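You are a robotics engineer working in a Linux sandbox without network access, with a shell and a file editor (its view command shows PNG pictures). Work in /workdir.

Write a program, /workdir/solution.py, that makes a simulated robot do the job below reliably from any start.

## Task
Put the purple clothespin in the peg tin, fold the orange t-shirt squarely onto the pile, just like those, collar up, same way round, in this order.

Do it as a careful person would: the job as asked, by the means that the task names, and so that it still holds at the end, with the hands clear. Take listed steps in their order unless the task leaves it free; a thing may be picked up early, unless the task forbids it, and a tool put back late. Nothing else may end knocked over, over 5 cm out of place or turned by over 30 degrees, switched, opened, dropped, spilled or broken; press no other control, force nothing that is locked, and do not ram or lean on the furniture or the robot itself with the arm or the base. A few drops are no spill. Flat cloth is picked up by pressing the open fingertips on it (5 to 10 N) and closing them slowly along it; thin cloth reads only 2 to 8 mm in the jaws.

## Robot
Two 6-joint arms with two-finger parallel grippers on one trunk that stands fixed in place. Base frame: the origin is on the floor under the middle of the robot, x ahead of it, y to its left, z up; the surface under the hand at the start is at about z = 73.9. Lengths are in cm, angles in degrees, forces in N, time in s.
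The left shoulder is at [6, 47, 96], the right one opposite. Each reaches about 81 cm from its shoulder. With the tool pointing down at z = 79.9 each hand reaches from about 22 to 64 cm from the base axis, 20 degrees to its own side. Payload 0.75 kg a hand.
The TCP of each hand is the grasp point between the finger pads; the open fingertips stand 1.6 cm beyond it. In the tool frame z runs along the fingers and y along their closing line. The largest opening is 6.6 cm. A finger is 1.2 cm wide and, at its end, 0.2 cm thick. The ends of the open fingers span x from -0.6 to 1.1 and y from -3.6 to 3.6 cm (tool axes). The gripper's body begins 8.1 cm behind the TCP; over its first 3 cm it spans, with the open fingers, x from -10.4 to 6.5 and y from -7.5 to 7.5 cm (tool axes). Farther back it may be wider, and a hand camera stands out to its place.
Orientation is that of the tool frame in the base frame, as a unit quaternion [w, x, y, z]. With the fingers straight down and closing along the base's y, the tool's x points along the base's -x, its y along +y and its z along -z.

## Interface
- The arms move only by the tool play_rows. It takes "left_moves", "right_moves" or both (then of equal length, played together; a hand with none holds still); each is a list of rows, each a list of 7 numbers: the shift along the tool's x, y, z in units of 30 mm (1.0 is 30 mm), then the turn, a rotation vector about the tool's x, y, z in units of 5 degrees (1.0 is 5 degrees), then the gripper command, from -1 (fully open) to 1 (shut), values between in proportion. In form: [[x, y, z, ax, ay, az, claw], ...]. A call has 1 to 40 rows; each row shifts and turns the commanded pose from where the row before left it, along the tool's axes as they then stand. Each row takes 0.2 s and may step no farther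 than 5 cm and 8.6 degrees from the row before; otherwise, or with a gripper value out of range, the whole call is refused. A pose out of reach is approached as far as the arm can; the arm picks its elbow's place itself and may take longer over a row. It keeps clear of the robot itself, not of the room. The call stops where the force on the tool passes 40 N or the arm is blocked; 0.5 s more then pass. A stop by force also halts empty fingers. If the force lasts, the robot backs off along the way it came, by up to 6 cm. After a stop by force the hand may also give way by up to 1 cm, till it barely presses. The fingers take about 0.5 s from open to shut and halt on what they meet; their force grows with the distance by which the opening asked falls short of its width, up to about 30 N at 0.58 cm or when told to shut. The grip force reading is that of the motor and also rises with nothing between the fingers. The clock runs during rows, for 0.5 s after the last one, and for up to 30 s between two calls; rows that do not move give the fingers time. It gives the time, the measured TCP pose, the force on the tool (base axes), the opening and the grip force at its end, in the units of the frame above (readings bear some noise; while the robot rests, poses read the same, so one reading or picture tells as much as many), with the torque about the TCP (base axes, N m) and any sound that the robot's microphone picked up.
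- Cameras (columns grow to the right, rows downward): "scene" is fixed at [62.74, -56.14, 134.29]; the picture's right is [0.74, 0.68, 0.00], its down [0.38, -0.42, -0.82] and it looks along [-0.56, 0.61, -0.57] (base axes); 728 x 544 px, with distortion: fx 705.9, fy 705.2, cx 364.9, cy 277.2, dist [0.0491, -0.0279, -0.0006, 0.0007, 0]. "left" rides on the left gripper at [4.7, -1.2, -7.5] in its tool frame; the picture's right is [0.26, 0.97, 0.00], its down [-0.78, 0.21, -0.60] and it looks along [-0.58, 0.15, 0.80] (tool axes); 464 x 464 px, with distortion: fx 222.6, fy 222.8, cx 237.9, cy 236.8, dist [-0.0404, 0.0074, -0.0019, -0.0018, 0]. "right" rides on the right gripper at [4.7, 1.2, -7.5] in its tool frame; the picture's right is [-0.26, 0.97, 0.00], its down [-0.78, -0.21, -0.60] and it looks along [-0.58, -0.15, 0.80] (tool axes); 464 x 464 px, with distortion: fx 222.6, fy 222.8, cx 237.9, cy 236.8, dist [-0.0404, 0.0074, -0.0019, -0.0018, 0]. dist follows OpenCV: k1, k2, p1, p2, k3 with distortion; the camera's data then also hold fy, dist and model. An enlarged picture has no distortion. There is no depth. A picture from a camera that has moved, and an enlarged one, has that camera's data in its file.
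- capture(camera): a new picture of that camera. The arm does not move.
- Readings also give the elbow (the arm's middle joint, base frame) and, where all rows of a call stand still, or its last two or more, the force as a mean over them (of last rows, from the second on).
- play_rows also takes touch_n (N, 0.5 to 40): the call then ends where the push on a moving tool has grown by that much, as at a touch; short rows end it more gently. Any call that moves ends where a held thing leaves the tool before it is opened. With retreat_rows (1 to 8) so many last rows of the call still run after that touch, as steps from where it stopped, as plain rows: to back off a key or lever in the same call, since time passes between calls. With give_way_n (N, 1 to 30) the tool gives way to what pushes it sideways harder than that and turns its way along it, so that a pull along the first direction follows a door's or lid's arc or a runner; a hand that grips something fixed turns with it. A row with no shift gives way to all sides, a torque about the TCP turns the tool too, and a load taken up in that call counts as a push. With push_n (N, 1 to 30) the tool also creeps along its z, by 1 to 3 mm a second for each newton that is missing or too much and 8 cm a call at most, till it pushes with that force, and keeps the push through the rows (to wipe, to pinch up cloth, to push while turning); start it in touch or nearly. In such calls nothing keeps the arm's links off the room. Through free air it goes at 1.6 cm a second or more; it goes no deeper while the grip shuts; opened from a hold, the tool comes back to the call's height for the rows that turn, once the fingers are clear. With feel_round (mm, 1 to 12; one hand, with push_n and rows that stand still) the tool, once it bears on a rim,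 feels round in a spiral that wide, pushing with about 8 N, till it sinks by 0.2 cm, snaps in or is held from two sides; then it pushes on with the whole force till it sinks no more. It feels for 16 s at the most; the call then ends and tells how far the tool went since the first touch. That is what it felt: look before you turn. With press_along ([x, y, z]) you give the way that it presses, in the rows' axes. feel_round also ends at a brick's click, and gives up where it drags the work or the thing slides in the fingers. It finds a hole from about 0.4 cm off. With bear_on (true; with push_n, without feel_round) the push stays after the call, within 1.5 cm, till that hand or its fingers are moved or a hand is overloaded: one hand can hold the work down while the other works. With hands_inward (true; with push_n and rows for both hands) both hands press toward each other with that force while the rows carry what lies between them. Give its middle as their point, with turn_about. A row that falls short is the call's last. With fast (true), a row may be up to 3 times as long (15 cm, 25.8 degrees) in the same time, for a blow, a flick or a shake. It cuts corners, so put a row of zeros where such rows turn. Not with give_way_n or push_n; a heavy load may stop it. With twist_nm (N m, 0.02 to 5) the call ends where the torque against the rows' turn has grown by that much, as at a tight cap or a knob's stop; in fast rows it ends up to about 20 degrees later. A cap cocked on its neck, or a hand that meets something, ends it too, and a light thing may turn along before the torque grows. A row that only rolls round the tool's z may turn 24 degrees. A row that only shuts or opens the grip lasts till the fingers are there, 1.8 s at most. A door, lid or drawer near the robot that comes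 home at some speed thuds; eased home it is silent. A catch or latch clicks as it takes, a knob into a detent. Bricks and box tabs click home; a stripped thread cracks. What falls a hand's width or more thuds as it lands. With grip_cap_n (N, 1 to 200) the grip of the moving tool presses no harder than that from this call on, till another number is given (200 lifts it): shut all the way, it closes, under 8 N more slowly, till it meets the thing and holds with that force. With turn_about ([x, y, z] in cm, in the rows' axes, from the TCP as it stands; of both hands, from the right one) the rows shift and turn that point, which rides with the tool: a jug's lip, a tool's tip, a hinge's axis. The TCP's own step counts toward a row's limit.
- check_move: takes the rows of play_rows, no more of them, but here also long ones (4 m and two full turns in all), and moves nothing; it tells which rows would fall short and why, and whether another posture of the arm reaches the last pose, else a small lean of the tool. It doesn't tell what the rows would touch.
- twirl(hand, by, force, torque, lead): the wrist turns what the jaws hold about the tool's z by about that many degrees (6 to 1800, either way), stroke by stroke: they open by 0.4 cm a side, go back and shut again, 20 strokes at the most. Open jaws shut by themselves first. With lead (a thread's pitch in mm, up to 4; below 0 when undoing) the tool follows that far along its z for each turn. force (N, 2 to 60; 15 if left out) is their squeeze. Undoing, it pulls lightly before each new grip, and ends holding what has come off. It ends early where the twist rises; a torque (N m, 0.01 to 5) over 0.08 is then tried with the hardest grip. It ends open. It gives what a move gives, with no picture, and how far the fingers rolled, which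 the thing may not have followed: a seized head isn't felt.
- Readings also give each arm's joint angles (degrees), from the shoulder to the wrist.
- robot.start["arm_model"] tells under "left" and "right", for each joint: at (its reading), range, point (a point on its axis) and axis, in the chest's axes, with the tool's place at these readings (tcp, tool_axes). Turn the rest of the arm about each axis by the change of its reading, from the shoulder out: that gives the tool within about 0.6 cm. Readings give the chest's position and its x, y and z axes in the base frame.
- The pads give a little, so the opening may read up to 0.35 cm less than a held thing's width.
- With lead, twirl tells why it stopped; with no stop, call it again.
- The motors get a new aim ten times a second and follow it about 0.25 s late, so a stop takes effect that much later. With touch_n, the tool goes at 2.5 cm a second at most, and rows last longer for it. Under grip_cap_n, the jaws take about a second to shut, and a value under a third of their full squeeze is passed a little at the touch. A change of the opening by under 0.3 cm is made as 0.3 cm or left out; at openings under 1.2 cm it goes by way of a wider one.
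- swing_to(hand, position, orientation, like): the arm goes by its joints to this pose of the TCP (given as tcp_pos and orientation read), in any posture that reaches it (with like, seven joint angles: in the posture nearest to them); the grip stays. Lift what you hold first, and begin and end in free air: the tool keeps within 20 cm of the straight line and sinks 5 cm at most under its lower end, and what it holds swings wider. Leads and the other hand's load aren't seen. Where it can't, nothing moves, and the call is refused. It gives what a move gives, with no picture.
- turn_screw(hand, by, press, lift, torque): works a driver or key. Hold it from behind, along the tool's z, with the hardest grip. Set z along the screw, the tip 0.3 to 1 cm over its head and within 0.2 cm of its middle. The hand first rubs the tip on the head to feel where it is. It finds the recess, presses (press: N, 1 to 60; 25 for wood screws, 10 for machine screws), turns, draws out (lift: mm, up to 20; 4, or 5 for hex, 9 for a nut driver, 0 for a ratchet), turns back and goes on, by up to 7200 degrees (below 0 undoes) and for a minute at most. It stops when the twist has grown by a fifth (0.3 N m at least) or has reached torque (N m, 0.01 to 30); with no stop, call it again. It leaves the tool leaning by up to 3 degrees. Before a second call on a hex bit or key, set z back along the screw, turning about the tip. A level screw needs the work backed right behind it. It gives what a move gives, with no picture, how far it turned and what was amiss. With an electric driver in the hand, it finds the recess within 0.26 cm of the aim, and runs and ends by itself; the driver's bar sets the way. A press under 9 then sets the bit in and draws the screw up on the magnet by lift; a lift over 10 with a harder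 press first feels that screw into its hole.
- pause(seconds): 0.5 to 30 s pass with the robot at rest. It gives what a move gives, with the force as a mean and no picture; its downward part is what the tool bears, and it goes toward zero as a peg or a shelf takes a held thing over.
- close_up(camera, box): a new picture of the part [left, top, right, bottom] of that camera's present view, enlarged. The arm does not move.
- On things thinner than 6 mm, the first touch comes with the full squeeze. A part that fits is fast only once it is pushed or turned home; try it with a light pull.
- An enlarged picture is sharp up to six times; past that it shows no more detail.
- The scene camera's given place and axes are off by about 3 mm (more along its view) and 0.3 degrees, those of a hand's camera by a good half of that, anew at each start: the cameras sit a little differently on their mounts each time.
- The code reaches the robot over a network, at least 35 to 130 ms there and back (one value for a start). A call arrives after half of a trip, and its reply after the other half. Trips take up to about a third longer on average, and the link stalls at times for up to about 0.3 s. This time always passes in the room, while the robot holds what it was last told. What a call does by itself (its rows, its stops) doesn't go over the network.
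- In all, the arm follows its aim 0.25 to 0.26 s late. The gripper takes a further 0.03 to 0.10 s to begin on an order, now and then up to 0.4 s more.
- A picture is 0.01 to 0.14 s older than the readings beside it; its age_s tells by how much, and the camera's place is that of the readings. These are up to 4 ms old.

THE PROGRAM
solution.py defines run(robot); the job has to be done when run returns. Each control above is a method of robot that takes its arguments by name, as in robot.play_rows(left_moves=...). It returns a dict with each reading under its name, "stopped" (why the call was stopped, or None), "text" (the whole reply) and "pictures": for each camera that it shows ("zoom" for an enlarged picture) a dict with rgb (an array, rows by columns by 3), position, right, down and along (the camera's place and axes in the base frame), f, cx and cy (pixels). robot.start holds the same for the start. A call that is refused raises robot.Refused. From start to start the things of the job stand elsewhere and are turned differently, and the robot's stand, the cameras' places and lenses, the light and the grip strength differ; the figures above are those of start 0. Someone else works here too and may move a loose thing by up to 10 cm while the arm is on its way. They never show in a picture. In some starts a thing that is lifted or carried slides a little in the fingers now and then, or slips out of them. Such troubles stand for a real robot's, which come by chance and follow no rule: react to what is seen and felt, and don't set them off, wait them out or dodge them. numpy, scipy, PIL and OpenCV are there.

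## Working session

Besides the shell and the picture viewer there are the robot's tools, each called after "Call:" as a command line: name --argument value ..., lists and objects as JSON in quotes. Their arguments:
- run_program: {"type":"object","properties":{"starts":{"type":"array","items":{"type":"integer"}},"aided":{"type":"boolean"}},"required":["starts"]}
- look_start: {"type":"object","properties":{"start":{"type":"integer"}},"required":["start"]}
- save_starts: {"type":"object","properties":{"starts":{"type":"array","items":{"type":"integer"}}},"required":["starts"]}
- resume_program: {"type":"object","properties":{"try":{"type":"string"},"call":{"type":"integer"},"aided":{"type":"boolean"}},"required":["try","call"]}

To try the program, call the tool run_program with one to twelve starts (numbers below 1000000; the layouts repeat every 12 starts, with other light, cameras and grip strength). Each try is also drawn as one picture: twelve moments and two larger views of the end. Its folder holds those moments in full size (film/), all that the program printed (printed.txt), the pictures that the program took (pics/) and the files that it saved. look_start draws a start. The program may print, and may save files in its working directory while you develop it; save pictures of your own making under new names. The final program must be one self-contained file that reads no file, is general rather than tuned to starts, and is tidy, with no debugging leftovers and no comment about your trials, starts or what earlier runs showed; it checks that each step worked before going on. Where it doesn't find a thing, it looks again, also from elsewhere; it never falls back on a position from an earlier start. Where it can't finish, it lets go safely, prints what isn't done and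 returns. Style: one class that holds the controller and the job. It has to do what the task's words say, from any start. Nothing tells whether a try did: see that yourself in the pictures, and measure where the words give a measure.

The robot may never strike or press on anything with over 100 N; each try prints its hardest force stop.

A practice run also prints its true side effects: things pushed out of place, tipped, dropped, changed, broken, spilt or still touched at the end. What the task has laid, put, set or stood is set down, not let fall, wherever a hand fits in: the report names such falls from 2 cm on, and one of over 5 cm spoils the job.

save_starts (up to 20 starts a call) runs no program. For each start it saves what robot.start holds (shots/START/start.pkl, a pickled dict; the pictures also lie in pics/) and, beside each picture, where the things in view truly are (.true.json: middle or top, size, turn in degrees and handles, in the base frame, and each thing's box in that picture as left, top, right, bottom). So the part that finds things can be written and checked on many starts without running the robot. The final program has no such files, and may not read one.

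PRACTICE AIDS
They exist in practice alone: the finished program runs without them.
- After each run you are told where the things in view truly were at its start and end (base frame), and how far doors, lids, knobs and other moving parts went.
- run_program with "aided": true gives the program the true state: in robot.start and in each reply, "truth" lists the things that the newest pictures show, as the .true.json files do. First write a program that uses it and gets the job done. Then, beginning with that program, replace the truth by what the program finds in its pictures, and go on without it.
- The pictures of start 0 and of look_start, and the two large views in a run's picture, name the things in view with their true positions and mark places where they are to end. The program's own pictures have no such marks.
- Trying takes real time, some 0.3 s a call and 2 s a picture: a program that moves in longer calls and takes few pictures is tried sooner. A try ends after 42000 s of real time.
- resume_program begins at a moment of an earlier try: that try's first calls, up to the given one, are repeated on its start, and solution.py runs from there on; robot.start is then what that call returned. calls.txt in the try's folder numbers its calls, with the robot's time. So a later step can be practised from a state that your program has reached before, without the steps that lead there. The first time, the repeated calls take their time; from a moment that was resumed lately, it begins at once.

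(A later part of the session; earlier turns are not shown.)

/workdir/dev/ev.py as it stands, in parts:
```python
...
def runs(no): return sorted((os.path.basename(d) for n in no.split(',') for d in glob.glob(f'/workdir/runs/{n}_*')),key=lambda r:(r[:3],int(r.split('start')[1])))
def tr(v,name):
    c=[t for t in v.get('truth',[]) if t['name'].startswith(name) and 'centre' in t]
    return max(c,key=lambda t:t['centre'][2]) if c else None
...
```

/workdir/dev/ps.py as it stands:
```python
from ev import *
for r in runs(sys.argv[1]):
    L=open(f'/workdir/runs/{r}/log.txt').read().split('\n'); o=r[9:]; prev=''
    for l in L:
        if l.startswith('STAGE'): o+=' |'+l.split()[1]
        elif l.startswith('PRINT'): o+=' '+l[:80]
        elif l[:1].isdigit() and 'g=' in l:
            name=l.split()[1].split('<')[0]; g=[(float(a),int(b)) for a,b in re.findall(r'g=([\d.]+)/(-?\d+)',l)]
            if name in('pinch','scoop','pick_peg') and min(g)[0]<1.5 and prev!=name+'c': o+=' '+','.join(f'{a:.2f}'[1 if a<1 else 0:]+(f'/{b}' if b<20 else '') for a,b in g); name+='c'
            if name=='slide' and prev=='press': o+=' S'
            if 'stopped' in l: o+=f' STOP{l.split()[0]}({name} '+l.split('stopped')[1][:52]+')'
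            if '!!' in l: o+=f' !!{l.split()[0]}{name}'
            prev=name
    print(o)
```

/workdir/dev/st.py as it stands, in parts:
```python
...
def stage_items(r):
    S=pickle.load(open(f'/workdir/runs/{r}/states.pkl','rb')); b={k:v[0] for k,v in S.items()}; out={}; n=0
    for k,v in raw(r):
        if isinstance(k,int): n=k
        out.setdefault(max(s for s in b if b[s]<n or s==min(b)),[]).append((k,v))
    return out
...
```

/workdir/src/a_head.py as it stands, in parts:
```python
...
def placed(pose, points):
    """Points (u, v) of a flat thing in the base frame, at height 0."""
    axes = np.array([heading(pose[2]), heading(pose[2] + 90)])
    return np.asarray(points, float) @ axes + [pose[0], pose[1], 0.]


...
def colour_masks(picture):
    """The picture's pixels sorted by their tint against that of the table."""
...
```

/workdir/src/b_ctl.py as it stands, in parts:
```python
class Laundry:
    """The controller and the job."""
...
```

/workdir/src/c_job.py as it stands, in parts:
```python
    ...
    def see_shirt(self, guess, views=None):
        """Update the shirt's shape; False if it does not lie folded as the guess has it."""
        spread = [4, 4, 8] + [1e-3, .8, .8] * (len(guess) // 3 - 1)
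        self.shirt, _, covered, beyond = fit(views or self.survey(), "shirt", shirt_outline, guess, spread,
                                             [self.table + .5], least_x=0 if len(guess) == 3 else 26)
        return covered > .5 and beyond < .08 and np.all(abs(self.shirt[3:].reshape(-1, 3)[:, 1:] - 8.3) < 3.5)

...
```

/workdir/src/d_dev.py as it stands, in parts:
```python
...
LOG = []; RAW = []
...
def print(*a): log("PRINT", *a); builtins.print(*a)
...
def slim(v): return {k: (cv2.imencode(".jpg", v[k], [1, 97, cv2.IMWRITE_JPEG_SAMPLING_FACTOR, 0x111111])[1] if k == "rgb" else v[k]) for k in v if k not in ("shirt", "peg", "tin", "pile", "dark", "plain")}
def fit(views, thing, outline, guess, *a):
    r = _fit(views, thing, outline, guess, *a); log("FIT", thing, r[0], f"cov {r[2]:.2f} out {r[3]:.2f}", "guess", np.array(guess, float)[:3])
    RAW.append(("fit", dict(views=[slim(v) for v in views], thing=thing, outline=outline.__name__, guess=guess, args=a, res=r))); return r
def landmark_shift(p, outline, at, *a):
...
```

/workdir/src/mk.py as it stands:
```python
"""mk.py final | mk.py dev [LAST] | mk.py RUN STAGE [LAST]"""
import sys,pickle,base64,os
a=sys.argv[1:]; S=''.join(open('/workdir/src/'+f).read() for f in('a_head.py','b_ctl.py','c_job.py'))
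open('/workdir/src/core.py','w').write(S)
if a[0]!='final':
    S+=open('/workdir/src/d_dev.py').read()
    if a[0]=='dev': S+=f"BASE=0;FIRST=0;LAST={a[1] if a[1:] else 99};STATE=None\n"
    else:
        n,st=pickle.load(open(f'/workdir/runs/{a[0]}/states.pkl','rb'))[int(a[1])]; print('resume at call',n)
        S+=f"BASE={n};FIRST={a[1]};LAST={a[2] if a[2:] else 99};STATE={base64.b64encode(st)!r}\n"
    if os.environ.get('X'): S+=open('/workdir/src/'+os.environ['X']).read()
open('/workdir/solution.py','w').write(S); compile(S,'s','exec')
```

Call:
run_program --starts '[108,109,110,111,112,113,114,115,116,117,118,119]' --aided true

```text
start 108: the program ran to its end; ended at 93 s after 89 calls; force stops 0; side effects: none; picture: runs/033_start108/film.png
truly, at the start (base frame, cm): purple clothespin middle [25.2, 35.2, 74.9], turned -132.0 degrees; peg tin top [24.5, -24.8, 74.8], turned -178.0 degrees; orange t-shirt middle [44.4, 4.2, 74.6], its own corners (two of the hem, then the upper outer ends) [[22.8, -14.5, 74.6], [19.8, 18.6, 74.6], [53.5, 30.3, 74.7], [58.1, -19.9, 74.7]], the middle of its top edge [64.6, 6.0, 74.6], 100% lying open; peg tin middle [24.5, -24.8, 76.4], turned -88.0 degrees; clothespin jaw middle [24.6, 35.6, 74.9], turned to -0.0 degrees (shut 0.0, open 14.0); folded child t-shirt middle [48.1, -40.1, 77.5], turned -72.0 degrees; folded child t-shirt middle [47.9, -39.2, 75.4], turned -75.0 degrees
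truly, at the end (base frame, cm): purple clothespin middle [24.6, -25.3, 75.3], turned 175.0 degrees; peg tin top [24.6, -24.8, 74.8], turned -178.0 degrees; orange t-shirt middle [47.3, 12.0, 74.6], its own corners (two of the hem, then the upper outer ends) [[26.2, -6.9, 74.6], [22.7, 26.1, 74.7], [56.4, 38.2, 74.6], [60.5, -12.0, 74.6]], the middle of its top edge [67.2, 13.8, 74.6], 100% lying open; peg tin middle [24.6, -24.8, 76.4], turned -88.0 degrees; clothespin jaw middle [24.6, -24.5, 75.3], turned to -0.0 degrees (shut 0.0, open 14.0); folded child t-shirt middle [48.1, -40.1, 77.5], turned -72.0 degrees; folded child t-shirt middle [47.9, -39.2, 75.4], turned -75.0 degrees
truly, parts that move: clothespin jaw turns from 0 (shut) to 14 (open) degrees: -0 at the start, -0 to -0 on the way, -0 at the end
irt(np.r_[goal, self.shirt[2:]]):
           ~~~~~~~~~~~~~~^^^^^^^^^^^^^^^^^^^^^^^^^^^^^
  File "solution.py", line 604, in see_shirt
    self.shirt, _, covered, beyond = fit(views or self.survey(), "shirt", shirt_outline, guess, spread,
                                     ~~~^^^^^^^^^^^^^^^^^^^^^^^^^^^^^^^^^^^^^^^^^^^^^^^^^^^^^^^^^^^^^^^
                                         [self.table + .5], least_x=0 if len(guess) == 3 else 26)
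                                         ^^^^^^^^^^^^^^^^^^^^^^^^^^^^^^^^^^^^^^^^^^^^^^^^^^^^^^^^
TypeError: fit() got an unexpected keyword argument 'least_x'

start 109: the program ran to its end; ended at 102 s after 91 calls; force stops 0; side effects: none; picture: runs/033_start109/film.png
truly, at the start (base frame, cm): purple clothespin middle [29.1, 24.8, 74.4], turned 60.0 degrees; peg tin top [26.7, -49.7, 74.4], turned -179.0 degrees; orange t-shirt middle [46.8, -11.1, 74.2], its own corners (two of the hem, then the upper outer ends) [[22.4, -25.9, 74.1], [24.9, 7.3, 74.2], [60.1, 13.3, 74.2], [56.4, -37.1, 74.2]], the middle of its top edge [67.0, -12.6, 74.1], 100% lying open; peg tin middle [26.7, -49.7, 75.9], turned -89.0 degrees; folded child t-shirt middle [50.0, -51.2, 77.0], turned -111.0 degrees; folded child t-shirt middle [49.9, -50.8, 74.9], turned -113.0 degrees; clothespin jaw middle [29.9, 24.5, 74.4], turned to -0.0 degrees (shut 0.0, open 14.0)
truly, at the end (base frame, cm): purple clothespin middle [26.8, -49.4, 74.8], turned -179.0 degrees; peg tin top [26.7, -49.7, 74.4], turned -179.0 degrees; orange t-shirt middle [47.2, 8.0, 74.2], its own corners (two of the hem, then the upper outer ends) [[23.4, -6.9, 74.1], [25.6, 26.3, 74.1], [61.0, 32.1, 74.1], [55.7, -18.1, 74.1]], the middle of its top edge [67.1, 6.1, 74.1], 100% lying open; clothespin jaw middle [26.7, -48.6, 74.8], turned to -0.0 degrees (shut 0.0, open 14.0); peg tin middle [26.7, -49.7, 75.9], turned -89.0 degrees; folded child t-shirt middle [50.0, -51.2, 77.0], turned -111.0 degrees; folded child t-shirt middle [49.9, -50.8, 74.9], turned -113.0 degrees
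truly, parts that move: clothespin jaw turns from 0 (shut) to 14 (open) degrees: -0 at the start, -0 to -0 on the way, -0 at the end
irt(np.r_[goal, self.shirt[2:]]):
           ~~~~~~~~~~~~~~^^^^^^^^^^^^^^^^^^^^^^^^^^^^^
  File "solution.py", line 604, in see_shirt
    self.shirt, _, covered, beyond = fit(views or self.survey(), "shirt", shirt_outline, guess, spread,
                                     ~~~^^^^^^^^^^^^^^^^^^^^^^^^^^^^^^^^^^^^^^^^^^^^^^^^^^^^^^^^^^^^^^^
                                         [self.table + .5], least_x=0 if len(guess) == 3 else 26)
                                         ^^^^^^^^^^^^^^^^^^^^^^^^^^^^^^^^^^^^^^^^^^^^^^^^^^^^^^^^
TypeError: fit() got an unexpected keyword argument 'least_x'

start 110: the program ran to its end; ended at 97 s after 88 calls; force stops 0; side effects: none; picture: runs/033_start110/film.png
truly, at the start (base frame, cm): purple clothespin middle [38.0, 25.7, 73.7], turned -161.0 degrees; peg tin top [33.8, -42.2, 73.6], turned 170.0 degrees; orange t-shirt middle [47.2, -10.3, 73.4], its own corners (two of the hem, then the upper outer ends) [[22.8, -25.1, 73.4], [25.5, 8.1, 73.4], [60.6, 13.9, 73.5], [56.6, -36.4, 73.5]], the middle of its top edge [67.4, -12.0, 73.4], 100% lying open; peg tin middle [33.8, -42.2, 75.2], turned -100.0 degrees; folded child t-shirt middle [55.9, -51.4, 76.3], turned -122.0 degrees; folded child t-shirt middle [55.8, -50.5, 74.2], turned -125.0 degrees; clothespin jaw middle [37.7, 26.4, 73.7], turned to -0.0 degrees (shut 0.0, open 14.0)
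truly, at the end (base frame, cm): purple clothespin middle [33.1, -42.2, 74.1], turned -180.0 degrees; peg tin top [33.8, -42.2, 73.6], turned 170.0 degrees; orange t-shirt middle [46.8, 8.2, 73.4], its own corners (two of the hem, then the upper outer ends) [[23.4, -7.3, 73.4], [24.7, 25.9, 73.4], [59.9, 32.6, 73.4], [56.0, -17.6, 73.4]], the middle of its top edge [66.7, 6.8, 73.4], 100% lying open; clothespin jaw middle [33.1, -41.4, 74.1], turned to -0.0 degrees (shut 0.0, open 14.0); peg tin middle [33.8, -42.2, 75.2], turned -100.0 degrees; folded child t-shirt middle [55.9, -51.4, 76.3], turned -122.0 degrees
truly, parts that move: clothespin jaw turns from 0 (shut) to 14 (open) degrees: -0 at the start, -0 to -0 on the way, -0 at the end
irt(np.r_[goal, self.shirt[2:]]):
           ~~~~~~~~~~~~~~^^^^^^^^^^^^^^^^^^^^^^^^^^^^^
  File "solution.py", line 604, in see_shirt
    self.shirt, _, covered, beyond = fit(views or self.survey(), "shirt", shirt_outline, guess, spread,
                                     ~~~^^^^^^^^^^^^^^^^^^^^^^^^^^^^^^^^^^^^^^^^^^^^^^^^^^^^^^^^^^^^^^^
                                         [self.table + .5], least_x=0 if len(guess) == 3 else 26)
                                         ^^^^^^^^^^^^^^^^^^^^^^^^^^^^^^^^^^^^^^^^^^^^^^^^^^^^^^^^
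TypeError: fit() got an unexpected keyword argument 'least_x'

start 111: the program ran to its end; ended at 87 s after 85 calls; force stops 0; side effects: none; picture: runs/033_start111/film.png
truly, at the start (base frame, cm): purple clothespin middle [31.1, 38.0, 73.8], turned 16.0 degrees; peg tin top [30.7, -22.7, 73.8], turned 176.0 degrees; orange t-shirt middle [48.1, 8.2, 73.6], its own corners (two of the hem, then the upper outer ends) [[25.9, -9.7, 73.5], [24.0, 23.5, 73.6], [58.1, 34.1, 73.7], [61.0, -16.3, 73.7]], the middle of its top edge [68.3, 9.4, 73.5], 100% lying open; peg tin middle [30.7, -22.7, 75.4], turned -94.0 degrees; clothespin jaw middle [31.4, 37.2, 73.8], turned to -0.0 degrees (shut 0.0, open 14.0)
truly, at the end (base frame, cm): purple clothespin middle [30.4, -22.3, 74.2], turned -1.0 degrees; peg tin top [30.7, -22.7, 73.8], turned 176.0 degrees; orange t-shirt middle [48.3, 11.6, 73.6], its own corners (two of the hem, then the upper outer ends) [[27.0, -6.8, 73.5], [24.1, 26.4, 73.5], [58.3, 37.5, 73.6], [60.8, -12.9, 73.6]], the middle of its top edge [68.3, 12.8, 73.5], 100% lying open; peg tin middle [30.7, -22.7, 75.4], turned -94.0 degrees; clothespin jaw middle [30.5, -23.1, 74.2], turned to -0.0 degrees (shut 0.0, open 14.0); folded child t-shirt middle [56.1, -36.2, 76.5], turned -74.0 degrees; folded child t-shirt middle [56.0, -35.3, 74.4], turned -76.0 degrees
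truly, parts that move: clothespin jaw turns from 0 (shut) to 14 (open) degrees: -0 at the start, -0 to -0 on the way, -0 at the end
irt(np.r_[goal, self.shirt[2:]]):
           ~~~~~~~~~~~~~~^^^^^^^^^^^^^^^^^^^^^^^^^^^^^
  File "solution.py", line 604, in see_shirt
    self.shirt, _, covered, beyond = fit(views or self.survey(), "shirt", shirt_outline, guess, spread,
                                     ~~~^^^^^^^^^^^^^^^^^^^^^^^^^^^^^^^^^^^^^^^^^^^^^^^^^^^^^^^^^^^^^^^
                                         [self.table + .5], least_x=0 if len(guess) == 3 else 26)
                                         ^^^^^^^^^^^^^^^^^^^^^^^^^^^^^^^^^^^^^^^^^^^^^^^^^^^^^^^^
TypeError: fit() got an unexpected keyword argument 'least_x'

start 112: the program ran to its end; ended at 97 s after 84 calls; force stops 0; side effects: none; picture: runs/033_start112/film.png
truly, at the start (base frame, cm): purple clothespin middle [37.2, 35.0, 73.8], turned -107.0 degrees; peg tin top [27.3, -31.2, 73.8], turned -174.0 degrees; orange t-shirt middle [44.5, -4.2, 73.6], its own corners (two of the hem, then the upper outer ends) [[21.8, -21.6, 73.5], [20.8, 11.7, 73.6], [55.1, 21.4, 73.7], [56.7, -29.0, 73.6]], the middle of its top edge [64.7, -3.5, 73.5], 100% lying open; peg tin middle [27.3, -31.2, 75.4], turned -84.0 degrees; clothespin jaw middle [36.4, 35.2, 73.8], turned to -0.0 degrees (shut 0.0, open 14.0); folded child t-shirt middle [49.1, -44.4, 76.5], turned -74.0 degrees; folded child t-shirt middle [48.9, -43.5, 74.4], turned -77.0 degrees
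truly, at the end (base frame, cm): purple clothespin middle [27.3, -31.2, 74.2], turned -3.0 degrees; peg tin top [27.3, -31.2, 73.8], turned -174.0 degrees; orange t-shirt middle [47.3, 10.5, 73.6], its own corners (two of the hem, then the upper outer ends) [[25.5, -7.2, 73.5], [23.7, 26.0, 73.5], [57.2, 36.1, 73.5], [59.2, -14.2, 73.6]], the middle of its top edge [67.2, 11.3, 73.5], 100% lying open; peg tin middle [27.3, -31.2, 75.4], turned -84.0 degrees; clothespin jaw middle [27.4, -32.0, 74.2], turned to -0.0 degrees (shut 0.0, open 14.0); folded child t-shirt middle [49.1, -44.4, 76.5], turned -74.0 degrees; folded child t-shirt middle [48.9, -43.5, 74.4], turned -77.0 degrees
truly, parts that move: clothespin jaw turns from 0 (shut) to 14 (open) degrees: -0 at the start, -0 to -0 on the way, -0 at the end
irt(np.r_[goal, self.shirt[2:]]):
           ~~~~~~~~~~~~~~^^^^^^^^^^^^^^^^^^^^^^^^^^^^^
  File "solution.py", line 604, in see_shirt
    self.shirt, _, covered, beyond = fit(views or self.survey(), "shirt", shirt_outline, guess, spread,
                                     ~~~^^^^^^^^^^^^^^^^^^^^^^^^^^^^^^^^^^^^^^^^^^^^^^^^^^^^^^^^^^^^^^^
                                         [self.table + .5], least_x=0 if len(guess) == 3 else 26)
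                                         ^^^^^^^^^^^^^^^^^^^^^^^^^^^^^^^^^^^^^^^^^^^^^^^^^^^^^^^^
TypeError: fit() got an unexpected keyword argument 'least_x'

start 113: the program ran to its end; ended at 89 s after 84 calls; force stops 0; side effects: none; picture: runs/033_start113/film.png
truly, at the start (base frame, cm): purple clothespin middle [26.3, 36.7, 74.9], turned -52.0 degrees; peg tin top [33.4, -22.3, 74.8], turned -174.0 degrees; orange t-shirt middle [49.7, 8.4, 74.6], its own corners (two of the hem, then the upper outer ends) [[28.3, -10.5, 74.6], [25.0, 22.7, 74.6], [58.6, 34.6, 74.7], [63.6, -15.6, 74.7]], the middle of its top edge [69.8, 10.4, 74.5], 100% lying open; clothespin jaw middle [25.8, 36.1, 74.9], turned to -0.0 degrees (shut 0.0, open 14.0); peg tin middle [33.4, -22.3, 76.4], turned -84.0 degrees
truly, at the end (base frame, cm): purple clothespin middle [33.2, -21.9, 75.3], turned 0.0 degrees; peg tin top [33.4, -22.3, 74.8], turned -174.0 degrees; orange t-shirt middle [48.3, 12.7, 74.6], its own corners (two of the hem, then the upper outer ends) [[27.9, -6.5, 74.6], [23.4, 26.5, 74.6], [57.1, 39.0, 74.6], [61.7, -11.2, 74.6]], the middle of its top edge [68.1, 14.8, 74.5], 100% lying open; peg tin middle [33.4, -22.3, 76.4], turned -84.0 degrees; clothespin jaw middle [33.3, -22.7, 75.3], turned to -0.0 degrees (shut 0.0, open 14.0); folded child t-shirt middle [56.6, -28.0, 77.5], turned -86.0 degrees; folded child t-shirt middle [56.4, -27.9, 75.4], turned -89.0 degrees
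truly, parts that move: clothespin jaw turns from 0 (shut) to 14 (open) degrees: -0 at the start, -0 to -0 on the way, -0 at the end
irt(np.r_[goal, self.shirt[2:]]):
           ~~~~~~~~~~~~~~^^^^^^^^^^^^^^^^^^^^^^^^^^^^^
  File "solution.py", line 604, in see_shirt
    self.shirt, _, covered, beyond = fit(views or self.survey(), "shirt", shirt_outline, guess, spread,
                                     ~~~^^^^^^^^^^^^^^^^^^^^^^^^^^^^^^^^^^^^^^^^^^^^^^^^^^^^^^^^^^^^^^^
                                         [self.table + .5], least_x=0 if len(guess) == 3 else 26)
                                         ^^^^^^^^^^^^^^^^^^^^^^^^^^^^^^^^^^^^^^^^^^^^^^^^^^^^^^^^
TypeError: fit() got an unexpected keyword argument 'least_x'

start 114: the program ran to its end; ended at 92 s after 88 calls; force stops 0; side effects: none; picture: runs/033_start114/film.png
truly, at the start (base frame, cm): purple clothespin middle [44.2, 34.0, 73.8], turned -143.0 degrees; peg tin top [24.6, -33.2, 73.8], turned 168.0 degrees; orange t-shirt middle [45.9, 3.0, 73.6], its own corners (two of the hem, then the upper outer ends) [[23.6, -14.9, 73.5], [21.8, 18.4, 73.5], [56.0, 28.8, 73.6], [58.7, -21.6, 73.6]], the middle of its top edge [66.1, 4.1, 73.5], 100% lying open; clothespin jaw middle [43.6, 34.6, 73.8], turned to -0.0 degrees (shut 0.0, open 14.0); peg tin middle [24.6, -33.2, 75.3], turned -102.0 degrees; folded child t-shirt middle [53.0, -40.2, 76.4], turned -66.0 degrees; folded child t-shirt middle [52.7, -40.0, 74.3], turned -68.0 degrees
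truly, at the end (base frame, cm): purple clothespin middle [24.3, -32.9, 74.2], turned -177.0 degrees; peg tin top [24.6, -33.2, 73.8], turned 168.0 degrees; orange t-shirt middle [47.4, 11.7, 73.6], its own corners (two of the hem, then the upper outer ends) [[26.0, -6.7, 73.5], [23.2, 26.4, 73.5], [57.3, 37.6, 73.5], [59.9, -12.7, 73.5]], the middle of its top edge [67.4, 12.9, 73.5], 100% lying open; clothespin jaw middle [24.2, -32.1, 74.2], turned to -0.0 degrees (shut 0.0, open 14.0); peg tin middle [24.6, -33.2, 75.3], turned -102.0 degrees; folded child t-shirt middle [53.0, -40.2, 76.4], turned -66.0 degrees; folded child t-shirt middle [52.7, -40.0, 74.3], turned -68.0 degrees
truly, parts that move: clothespin jaw turns from 0 (shut) to 14 (open) degrees: -0 at the start, -0 to -0 on the way, -0 at the end
irt(np.r_[goal, self.shirt[2:]]):
           ~~~~~~~~~~~~~~^^^^^^^^^^^^^^^^^^^^^^^^^^^^^
  File "solution.py", line 604, in see_shirt
    self.shirt, _, covered, beyond = fit(views or self.survey(), "shirt", shirt_outline, guess, spread,
                                     ~~~^^^^^^^^^^^^^^^^^^^^^^^^^^^^^^^^^^^^^^^^^^^^^^^^^^^^^^^^^^^^^^^
                                         [self.table + .5], least_x=0 if len(guess) == 3 else 26)
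                                         ^^^^^^^^^^^^^^^^^^^^^^^^^^^^^^^^^^^^^^^^^^^^^^^^^^^^^^^^
TypeError: fit() got an unexpected keyword argument 'least_x'

start 115: the program ran to its end; ended at 99 s after 88 calls; force stops 0; side effects: none; picture: runs/033_start115/film.png
truly, at the start (base frame, cm): purple clothespin middle [34.4, 32.3, 74.5], turned 114.0 degrees; peg tin top [26.0, -37.4, 74.5], turned 167.0 degrees; orange t-shirt middle [43.0, 0.4, 74.3], its own corners (two of the hem, then the upper outer ends) [[19.7, -16.0, 74.2], [20.1, 17.3, 74.3], [54.8, 25.5, 74.3], [54.2, -25.0, 74.4]], the middle of its top edge [63.3, 0.2, 74.2], 100% lying open; clothespin jaw middle [35.1, 32.8, 74.5], turned to -0.0 degrees (shut 0.0, open 14.0); peg tin middle [26.0, -37.4, 76.1], turned -103.0 degrees; folded child t-shirt middle [48.7, -42.5, 77.2], turned -93.0 degrees; folded child t-shirt middle [48.5, -42.4, 75.1], turned -95.0 degrees
truly, at the end (base frame, cm): purple clothespin middle [25.8, -37.0, 74.9], turned -175.0 degrees; peg tin top [26.0, -37.4, 74.5], turned 167.0 degrees; orange t-shirt middle [47.9, 9.8, 74.3], its own corners (two of the hem, then the upper outer ends) [[25.1, -6.8, 74.2], [24.9, 26.4, 74.2], [59.7, 34.9, 74.2], [58.5, -15.5, 74.2]], the middle of its top edge [67.9, 9.5, 74.2], 100% lying open; clothespin jaw middle [25.7, -36.2, 74.9], turned to -0.0 degrees (shut 0.0, open 14.0); peg tin middle [26.0, -37.4, 76.1], turned -103.0 degrees; folded child t-shirt middle [48.7, -42.5, 77.2], turned -93.0 degrees; folded child t-shirt middle [48.5, -42.4, 75.1], turned -95.0 degrees
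truly, parts that move: clothespin jaw turns from 0 (shut) to 14 (open) degrees: -0 at the start, -0 to -0 on the way, -0 at the end
irt(np.r_[goal, self.shirt[2:]]):
           ~~~~~~~~~~~~~~^^^^^^^^^^^^^^^^^^^^^^^^^^^^^
  File "solution.py", line 604, in see_shirt
    self.shirt, _, covered, beyond = fit(views or self.survey(), "shirt", shirt_outline, guess, spread,
                                     ~~~^^^^^^^^^^^^^^^^^^^^^^^^^^^^^^^^^^^^^^^^^^^^^^^^^^^^^^^^^^^^^^^
                                         [self.table + .5], least_x=0 if len(guess) == 3 else 26)
                                         ^^^^^^^^^^^^^^^^^^^^^^^^^^^^^^^^^^^^^^^^^^^^^^^^^^^^^^^^
TypeError: fit() got an unexpected keyword argument 'least_x'

start 116: the program ran to its end; ended at 88 s after 85 calls; force stops 0; side effects: none; picture: runs/033_start116/film.png
truly, at the start (base frame, cm): purple clothespin middle [28.4, 46.8, 75.2], turned -62.0 degrees; peg tin top [30.3, -25.0, 75.1], turned 168.0 degrees; orange t-shirt middle [50.4, 11.2, 74.9], its own corners (two of the hem, then the upper outer ends) [[29.0, -7.8, 74.9], [25.6, 25.3, 74.9], [59.2, 37.4, 75.0], [64.3, -12.8, 75.0]], the middle of its top edge [70.5, 13.2, 74.9], 100% lying open; peg tin middle [30.3, -25.0, 76.7], turned -102.0 degrees; clothespin jaw middle [27.7, 46.4, 75.2], turned to -0.0 degrees (shut 0.0, open 14.0)
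truly, at the end (base frame, cm): purple clothespin middle [29.8, -24.3, 75.6], turned 2.0 degrees; peg tin top [30.1, -25.3, 75.1], turned 168.0 degrees; orange t-shirt middle [48.4, 13.1, 74.9], its own corners (two of the hem, then the upper outer ends) [[28.2, -6.2, 74.9], [23.5, 26.7, 74.9], [57.1, 39.4, 74.9], [62.4, -10.6, 75.0]], the middle of its top edge [68.4, 15.4, 74.9], 100% lying open; peg tin middle [30.1, -25.3, 76.7], turned -102.0 degrees; clothespin jaw middle [30.0, -25.1, 75.6], turned to -0.0 degrees (shut 0.0, open 14.0); folded child t-shirt middle [55.0, -36.7, 77.8], turned -98.0 degrees; folded child t-shirt middle [54.9, -36.9, 75.7], turned -100.0 degrees
truly, parts that move: clothespin jaw turns from 0 (shut) to 14 (open) degrees: -0 at the start, -0 to 0.8 on the way, -0 at the end
irt(np.r_[goal, self.shirt[2:]]):
           ~~~~~~~~~~~~~~^^^^^^^^^^^^^^^^^^^^^^^^^^^^^
  File "solution.py", line 604, in see_shirt
    self.shirt, _, covered, beyond = fit(views or self.survey(), "shirt", shirt_outline, guess, spread,
                                     ~~~^^^^^^^^^^^^^^^^^^^^^^^^^^^^^^^^^^^^^^^^^^^^^^^^^^^^^^^^^^^^^^^
                                         [self.table + .5], least_x=0 if len(guess) == 3 else 26)
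                                         ^^^^^^^^^^^^^^^^^^^^^^^^^^^^^^^^^^^^^^^^^^^^^^^^^^^^^^^^
TypeError: fit() got an unexpected keyword argument 'least_x'

start 117: the program ran to its end; ended at 86 s after 85 calls; force stops 0; side effects: none; picture: runs/033_start117/film.png
truly, at the start (base frame, cm): purple clothespin middle [38.7, 24.7, 74.8], turned -160.0 degrees; peg tin top [31.1, -35.1, 74.7], turned -177.0 degrees; orange t-shirt middle [43.0, -3.7, 74.5], its own corners (two of the hem, then the upper outer ends) [[21.6, -22.5, 74.5], [18.4, 10.6, 74.5], [52.0, 22.5, 74.6], [56.9, -27.7, 74.6]], the middle of its top edge [63.2, -1.8, 74.5], 100% lying open; peg tin middle [31.1, -35.1, 76.3], turned -87.0 degrees; clothespin jaw middle [38.3, 25.4, 74.8], turned to -0.0 degrees (shut 0.0, open 14.0); folded child t-shirt middle [54.0, -44.1, 77.4], turned -100.0 degrees; folded child t-shirt middle [53.8, -43.8, 75.3], turned -103.0 degrees
truly, at the end (base frame, cm): purple clothespin middle [31.1, -35.0, 75.2], turned 176.0 degrees; peg tin top [31.1, -35.1, 74.7], turned -177.0 degrees; orange t-shirt middle [47.3, 11.7, 74.5], its own corners (two of the hem, then the upper outer ends) [[26.5, -7.5, 74.5], [22.5, 25.5, 74.5], [56.1, 38.0, 74.5], [60.9, -12.2, 74.5]], the middle of its top edge [67.2, 13.8, 74.5], 100% lying open; clothespin jaw middle [31.1, -34.1, 75.2], turned to -0.0 degrees (shut 0.0, open 14.0); peg tin middle [31.1, -35.1, 76.3], turned -87.0 degrees; folded child t-shirt middle [54.0, -44.1, 77.4], turned -100.0 degrees; folded child t-shirt middle [53.8, -43.8, 75.3], turned -103.0 degrees
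truly, parts that move: clothespin jaw turns from 0 (shut) to 14 (open) degrees: -0 at the start, -0 to -0 on the way, -0 at the end
irt(np.r_[goal, self.shirt[2:]]):
           ~~~~~~~~~~~~~~^^^^^^^^^^^^^^^^^^^^^^^^^^^^^
  File "solution.py", line 604, in see_shirt
    self.shirt, _, covered, beyond = fit(views or self.survey(), "shirt", shirt_outline, guess, spread,
                                     ~~~^^^^^^^^^^^^^^^^^^^^^^^^^^^^^^^^^^^^^^^^^^^^^^^^^^^^^^^^^^^^^^^
                                         [self.table + .5], least_x=0 if len(guess) == 3 else 26)
                                         ^^^^^^^^^^^^^^^^^^^^^^^^^^^^^^^^^^^^^^^^^^^^^^^^^^^^^^^^
TypeError: fit() got an unexpected keyword argument 'least_x'

start 118: the program ran to its end; ended at 84 s after 87 calls; force stops 0; side effects: none; picture: runs/033_start118/film.png
truly, at the start (base frame, cm): purple clothespin middle [29.5, 20.2, 74.4], turned 17.0 degrees; peg tin top [32.9, -38.8, 74.3], turned -163.0 degrees; orange t-shirt middle [49.9, 0.9, 74.1], its own corners (two of the hem, then the upper outer ends) [[26.9, -15.9, 74.1], [26.6, 17.4, 74.1], [61.2, 26.2, 74.2], [61.6, -24.3, 74.2]], the middle of its top edge [70.2, 1.0, 74.1], 100% lying open; clothespin jaw middle [29.8, 19.5, 74.4], turned to -0.0 degrees (shut 0.0, open 14.0); peg tin middle [32.9, -38.8, 75.9], turned -73.0 degrees
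truly, at the end (base frame, cm): purple clothespin middle [33.0, -37.1, 74.8], turned 9.0 degrees; peg tin top [32.8, -38.8, 74.3], turned -163.0 degrees; orange t-shirt middle [48.3, 10.3, 74.1], its own corners (two of the hem, then the upper outer ends) [[26.4, -7.1, 74.1], [24.7, 26.1, 74.1], [59.3, 35.8, 74.1], [59.7, -14.6, 74.1]], the middle of its top edge [68.3, 10.7, 74.1], 100% lying open; clothespin jaw middle [33.2, -37.8, 74.8], turned to -0.0 degrees (shut 0.0, open 14.0); peg tin middle [32.8, -38.8, 75.9], turned -73.0 degrees; folded child t-shirt middle [57.8, -42.6, 77.0], turned -80.0 degrees; folded child t-shirt middle [57.8, -41.7, 74.9], turned -83.0 degrees
truly, parts that move: clothespin jaw turns from 0 (shut) to 14 (open) degrees: -0 at the start, -0 to -0 on the way, -0 at the end
irt(np.r_[goal, self.shirt[2:]]):
           ~~~~~~~~~~~~~~^^^^^^^^^^^^^^^^^^^^^^^^^^^^^
  File "solution.py", line 604, in see_shirt
    self.shirt, _, covered, beyond = fit(views or self.survey(), "shirt", shirt_outline, guess, spread,
                                     ~~~^^^^^^^^^^^^^^^^^^^^^^^^^^^^^^^^^^^^^^^^^^^^^^^^^^^^^^^^^^^^^^^
                                         [self.table + .5], least_x=0 if len(guess) == 3 else 26)
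                                         ^^^^^^^^^^^^^^^^^^^^^^^^^^^^^^^^^^^^^^^^^^^^^^^^^^^^^^^^
TypeError: fit() got an unexpected keyword argument 'least_x'

start 119: the program ran to its end; ended at 98 s after 88 calls; force stops 0; side effects: none; picture: runs/033_start119/film.png
truly, at the start (base frame, cm): purple clothespin middle [52.8, 24.0, 74.8], turned 88.0 degrees; peg tin top [33.3, -41.8, 74.8], turned 179.0 degrees; orange t-shirt middle [50.6, -12.0, 74.6], its own corners (two of the hem, then the upper outer ends) [[26.6, -27.5, 74.5], [28.3, 5.8, 74.6], [63.3, 12.6, 74.6], [60.8, -37.8, 74.6]], the middle of its top edge [70.8, -13.1, 74.5], 100% lying open; peg tin middle [33.3, -41.8, 76.4], turned -91.0 degrees; folded child t-shirt middle [54.3, -55.1, 77.5], turned -87.0 degrees; folded child t-shirt middle [54.3, -54.3, 75.4], turned -90.0 degrees
truly, at the end (base frame, cm): purple clothespin middle [33.2, -41.9, 75.2], turned -178.0 degrees; orange t-shirt middle [48.5, 10.4, 74.6], its own corners (two of the hem, then the upper outer ends) [[25.6, -5.9, 74.5], [25.8, 27.3, 74.3], [60.9, 35.2, 74.6], [58.6, -15.2, 74.6]], the middle of its top edge [68.4, 9.6, 74.5], 100% lying open; clothespin jaw middle [33.1, -41.1, 75.2], turned to -0.0 degrees (shut 0.0, open 14.0); peg tin middle [33.3, -41.8, 76.4], turned -91.0 degrees
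truly, parts that move: clothespin jaw turns from 0 (shut) to 14 (open) degrees: -0 at the start, -0 to -0 on the way, -0 at the end
irt(np.r_[goal, self.shirt[2:]]):
           ~~~~~~~~~~~~~~^^^^^^^^^^^^^^^^^^^^^^^^^^^^^
  File "solution.py", line 604, in see_shirt
    self.shirt, _, covered, beyond = fit(views or self.survey(), "shirt", shirt_outline, guess, spread,
                                     ~~~^^^^^^^^^^^^^^^^^^^^^^^^^^^^^^^^^^^^^^^^^^^^^^^^^^^^^^^^^^^^^^^
                                         [self.table + .5], least_x=0 if len(guess) == 3 else 26)
                                         ^^^^^^^^^^^^^^^^^^^^^^^^^^^^^^^^^^^^^^^^^^^^^^^^^^^^^^^^
TypeError: fit() got an unexpected keyword argument 'least_x'
```

```bash
cd /workdir/dev && python3 ev.py 033 && cp ../pics/a.png ../pics/b.png && python3 st.py 033 2,3 && python3 ps.py 033
```

```text
start108 mid [15.3 49.8 -4. ] neck [34.8 45.4] top -3.2 Q [20.5 22.9] [32.1 71.9] [-3.7 70.8] [-10.6  38.3]
start109 mid [-23.8  54.3  -3.9] neck [-4.6 59.6] top -3.5 Q [-6.5 32.9] [-19.6  81.7] [-50.6  63.6] [-40.7  31.8]
start110 mid [-39.3  45.7  -4. ] neck [-21.7  55.1] top -3.4 Q [-41.1  73.4] [-17.8  28.7] [-67.4  49. ] [-50.9  20.2]
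start111 mid [ 5.7 48.1 -3.9] neck [25.2 43.7] top -3.4 Q [10.9 21.1] [22.4 70.2] [-13.5  69. ] [-19.9  36.3]
start112 mid [13.4 53.3 -3.9] neck [32.8 48.6] top -3.4 Q [18.  26.2] [30.  75.1] [-5.  74.7] [-12.4  42.3]
start113 mid [-5.4 41.2 -3.9] neck [14.5 41.9] top -3.4 Q [ 6.3 16.4] [ 5.2 66.8] [-29.3  56.7] [-27.1  23.4]
start114 mid [16.  49.7 -3.9] neck [34.8 42.7] top -3.3 Q [17.5 22.3] [35.6 69.3] [-0.1 73. ] [-11.   41.6]
start115 mid [-3.5 52.2 -3.9] neck [16.5 52.9] top -3.3 Q [ 8.4 27.5] [ 6.9 77.9] [-27.4  67.6] [-25.4  34.4]
start116 mid [-13.5  48.4  -4. ] neck [ 6.  53.5] top -3.4 Q [ 3.7 26.9] [-8.5 75.7] [-40.   58.4] [-30.8  26.5]
start117 mid [-16.3  53.8  -4. ] neck [ 2.9 59.3] top -3.5 Q [ 1.3 32.6] [-12.2  81.2] [-43.1  63.1] [-33.4  31.3]
start118 mid [-0.2 53.7 -3.9] neck [19.6 50.7] top -3.4 Q [ 6.7 27.2] [15.1 76.9] [-20.7  73.4] [-24.8  40.4]
start119 mid [-2.4 65.7 -3.9] neck [17.5 63.9] top -3.5 Q [ 6.4 39.6] [11.3 89.8] [-24.1  83.8] [-26.1  50.6]
108
109
110
111
112
113
114
115
116
117
118
119Traceback (most recent call last):
  File "/workdir/dev/st.py", line 25, in <module>
    sheet(T,6 if len(stages)>1 else 4)
    ~~~~~^^^^^^^^^^^^^^^^^^^^^^^^^^^^^
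  File "/workdir/dev/top.py", line 14, in sheet
    H=max(i.shape[0] for i in ims);W=max(i.shape[1] for i in ims)
ValueError: max() iterable argument is empty
```

View /workdir/pics/b.png

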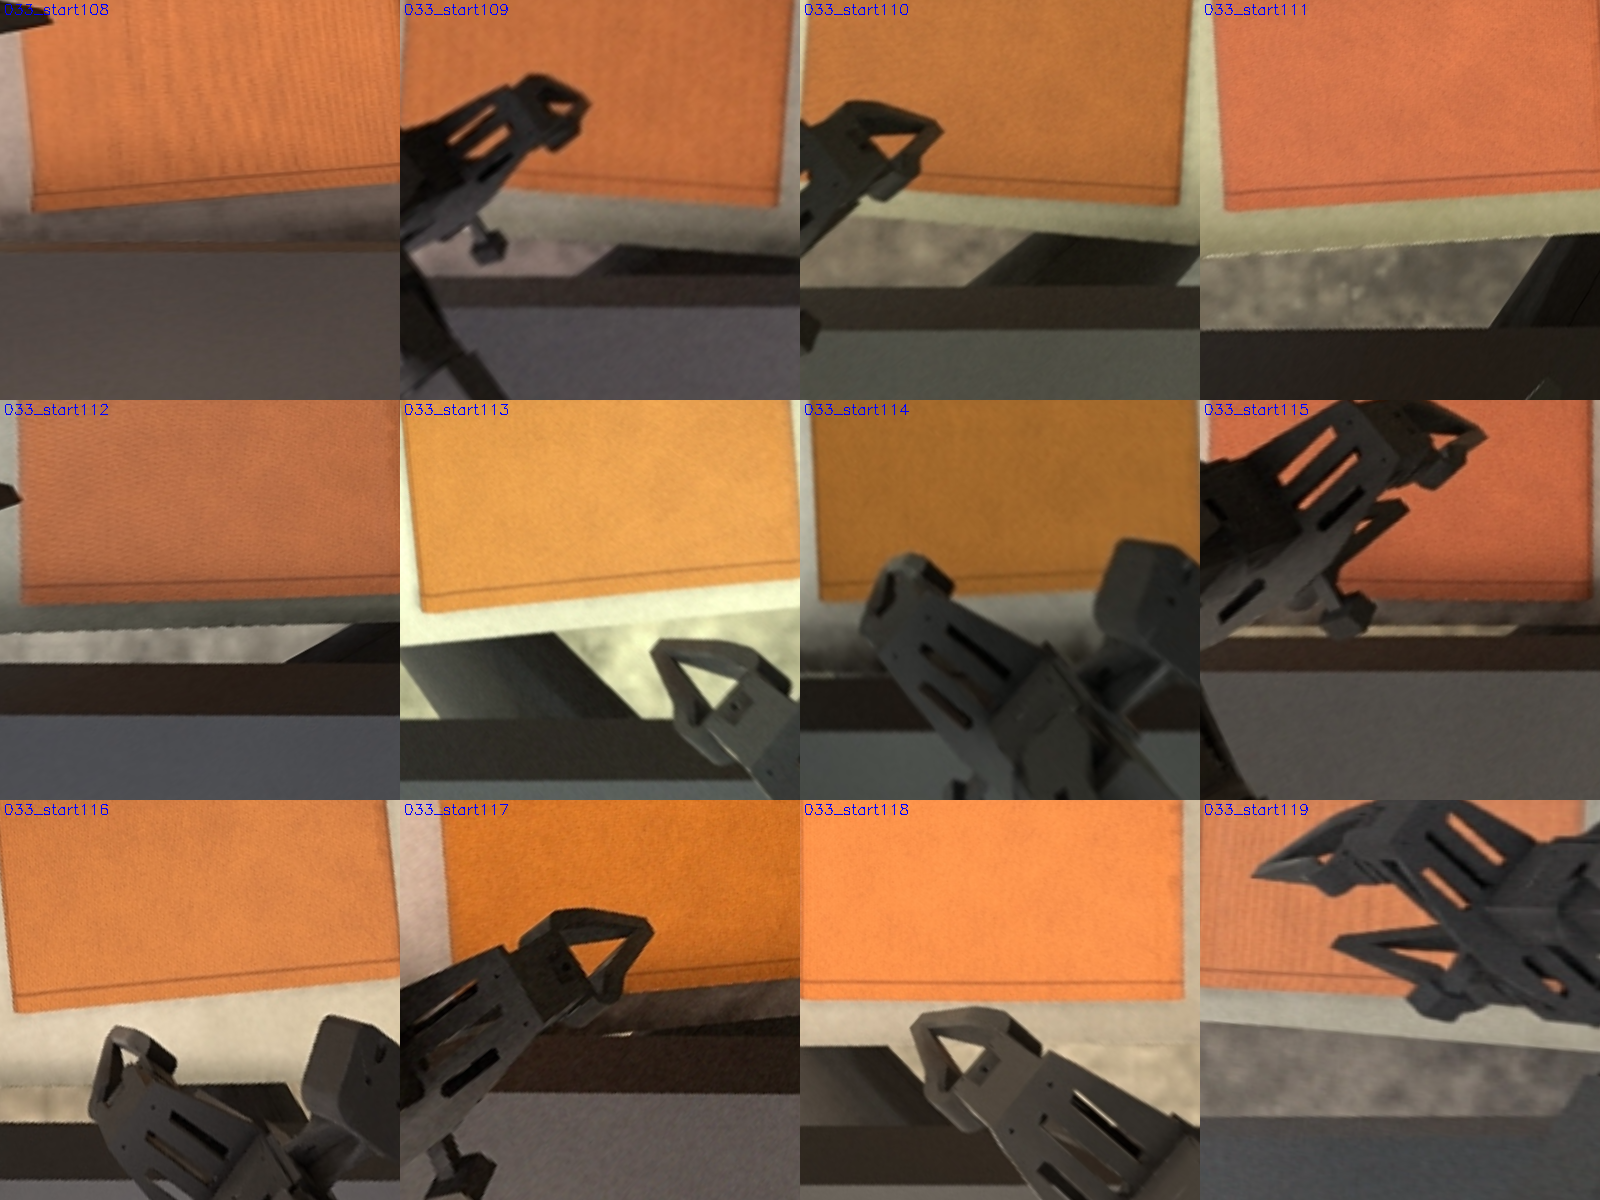

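```bash
cd /workdir && sed -i 's/def fit(views, thing, outline, guess, \*a):/def fit(views, thing, outline, guess, *a, **kw):/; s/r = _fit(views, thing, outline, guess, \*a);/r = _fit(views, thing, outline, guess, *a, **kw);/; s/guess=guess, args=a, res=r/guess=guess, args=a, kw=kw, res=r/' src/d_dev.py && python3 src/mk.py dev && cd dev && cat > x15.py <<'E'
from st import *
import sys; sys.path.insert(0,'/workdir'); import solution as S
for r in runs('030'):
    I=stage_items(r); f=[v for k,v in I[2] if k=='fit'][-1]; t=[tr(v,'orange') for k,v in I[2] if isinstance(k,int) and tr(v,'orange')][-1]
    V=[dec(v) for v in f['views']]; V=[{**v,**core.colour_masks(v)} for v in V]
    j=S.Laundry.__new__(S.Laundry); j.table=f['args'][1][0]-.5; ok=j.see_shirt(f['guess'],V)
    print(r,ok,t['neck'],core.placed(f['res'][0],(43.5,0)),core.placed(j.shirt,(43.5,0)),S.LOG[-1][:90])
for r in runs('033,026'):
    P=np.array([tr(v,'purple')['centre'] for k,v in raw(r) if isinstance(k,int) and tr(v,'purple')]); T=np.array([tr(v,'peg tin')['centre'] for k,v in raw(r) if isinstance(k,int) and tr(v,'peg tin')])
    n=np.argmax(P[:,2]>P[0,2]+2); print(r[9:],round(np.linalg.norm(P[n-1]-P[0]),1),round(np.linalg.norm(T[-1]-T[0]),1),end=' | ')
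E
python3 x15.py
```

```text
030_start0 True [63.1, 1.6, 74.0] [61.3  2.1  0. ] [61.2  2.2  0. ] FIT shirt [17.8 -0.2 3.1 -1. 8.1 9.7 1. 9.5 8.7] cov 1.00 out 0.00 guess [20.5 1.5 0. ]
030_start5 True [63.5, 0.7, 74.0] [66.5  1.8  0. ] [63.3  1.2  0. ] FIT shirt [19.8 0.8 0.5 -1. 7.8 8.4 1. 9. 9.4] cov 1.00 out 0.00 guess [20.5 1.5 0. ]
030_start7 True [64.2, 0.0, 73.2] [64.9 -0.4  0. ] [63.1 -0.4  0. ] FIT shirt [19.6 0.3 -0.9 -1. 9.1 8.1 1. 9.3 8.6] cov 1.00 out 0.00 guess [20.5 1.5 0. ]
030_start8 True [63.4, 0.6, 73.8] [63.8  0.5  0. ] [63.  -0.1  0. ] FIT shirt [19.5 1. -1.4 -1. 8.1 8.1 1. 8.4 8.8] cov 1.00 out 0.00 guess [20.5 1.5 0. ]
030_start9 True [65.3, 2.2, 74.2] [65.8  2.3  0. ] [64.7  1.8  0. ] FIT shirt [21.3 -1.1 3.8 -1. 9.7 9.4 1. 9.8 8.9] cov 1.00 out 0.00 guess [20.5 1.5 0. ]
030_start11 True [64.1, -0.2, 74.2] [67.1 -0.3  0. ] [63.2 -0.8  0. ] FIT shirt [19.8 1.4 -2.9 -1. 8.3 8.5 1. 9.3 8.8] cov 1.00 out 0.00 guess [20.5 1.5 0. ]
0 0.1 1.1 | 1 0.6 0.0 | 2 0.2 0.0 | 3 0.1 0.0 | 4 0.2 0.0 | 5 0.1 0.0 | 6 0.2 0.0 | 7 0.5 0.0 | 8 0.7 0.0 | 9 0.2 0.0 | 10 0.1 0.0 | 11 0.9 0.0 | 108 0.4 0.1 | 109 0.8 0.0 | 110 0.1 0.0 | 111 0.1 0.0 | 112 0.4 0.0 | 113 0.2 0.0 | 114 0.1 0.0 | 115 0.5 0.0 | 116 0.3 0.4 | 117 0.1 0.0 | 118 0.2 0.1 | 119 0.8 0.0 | 
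```

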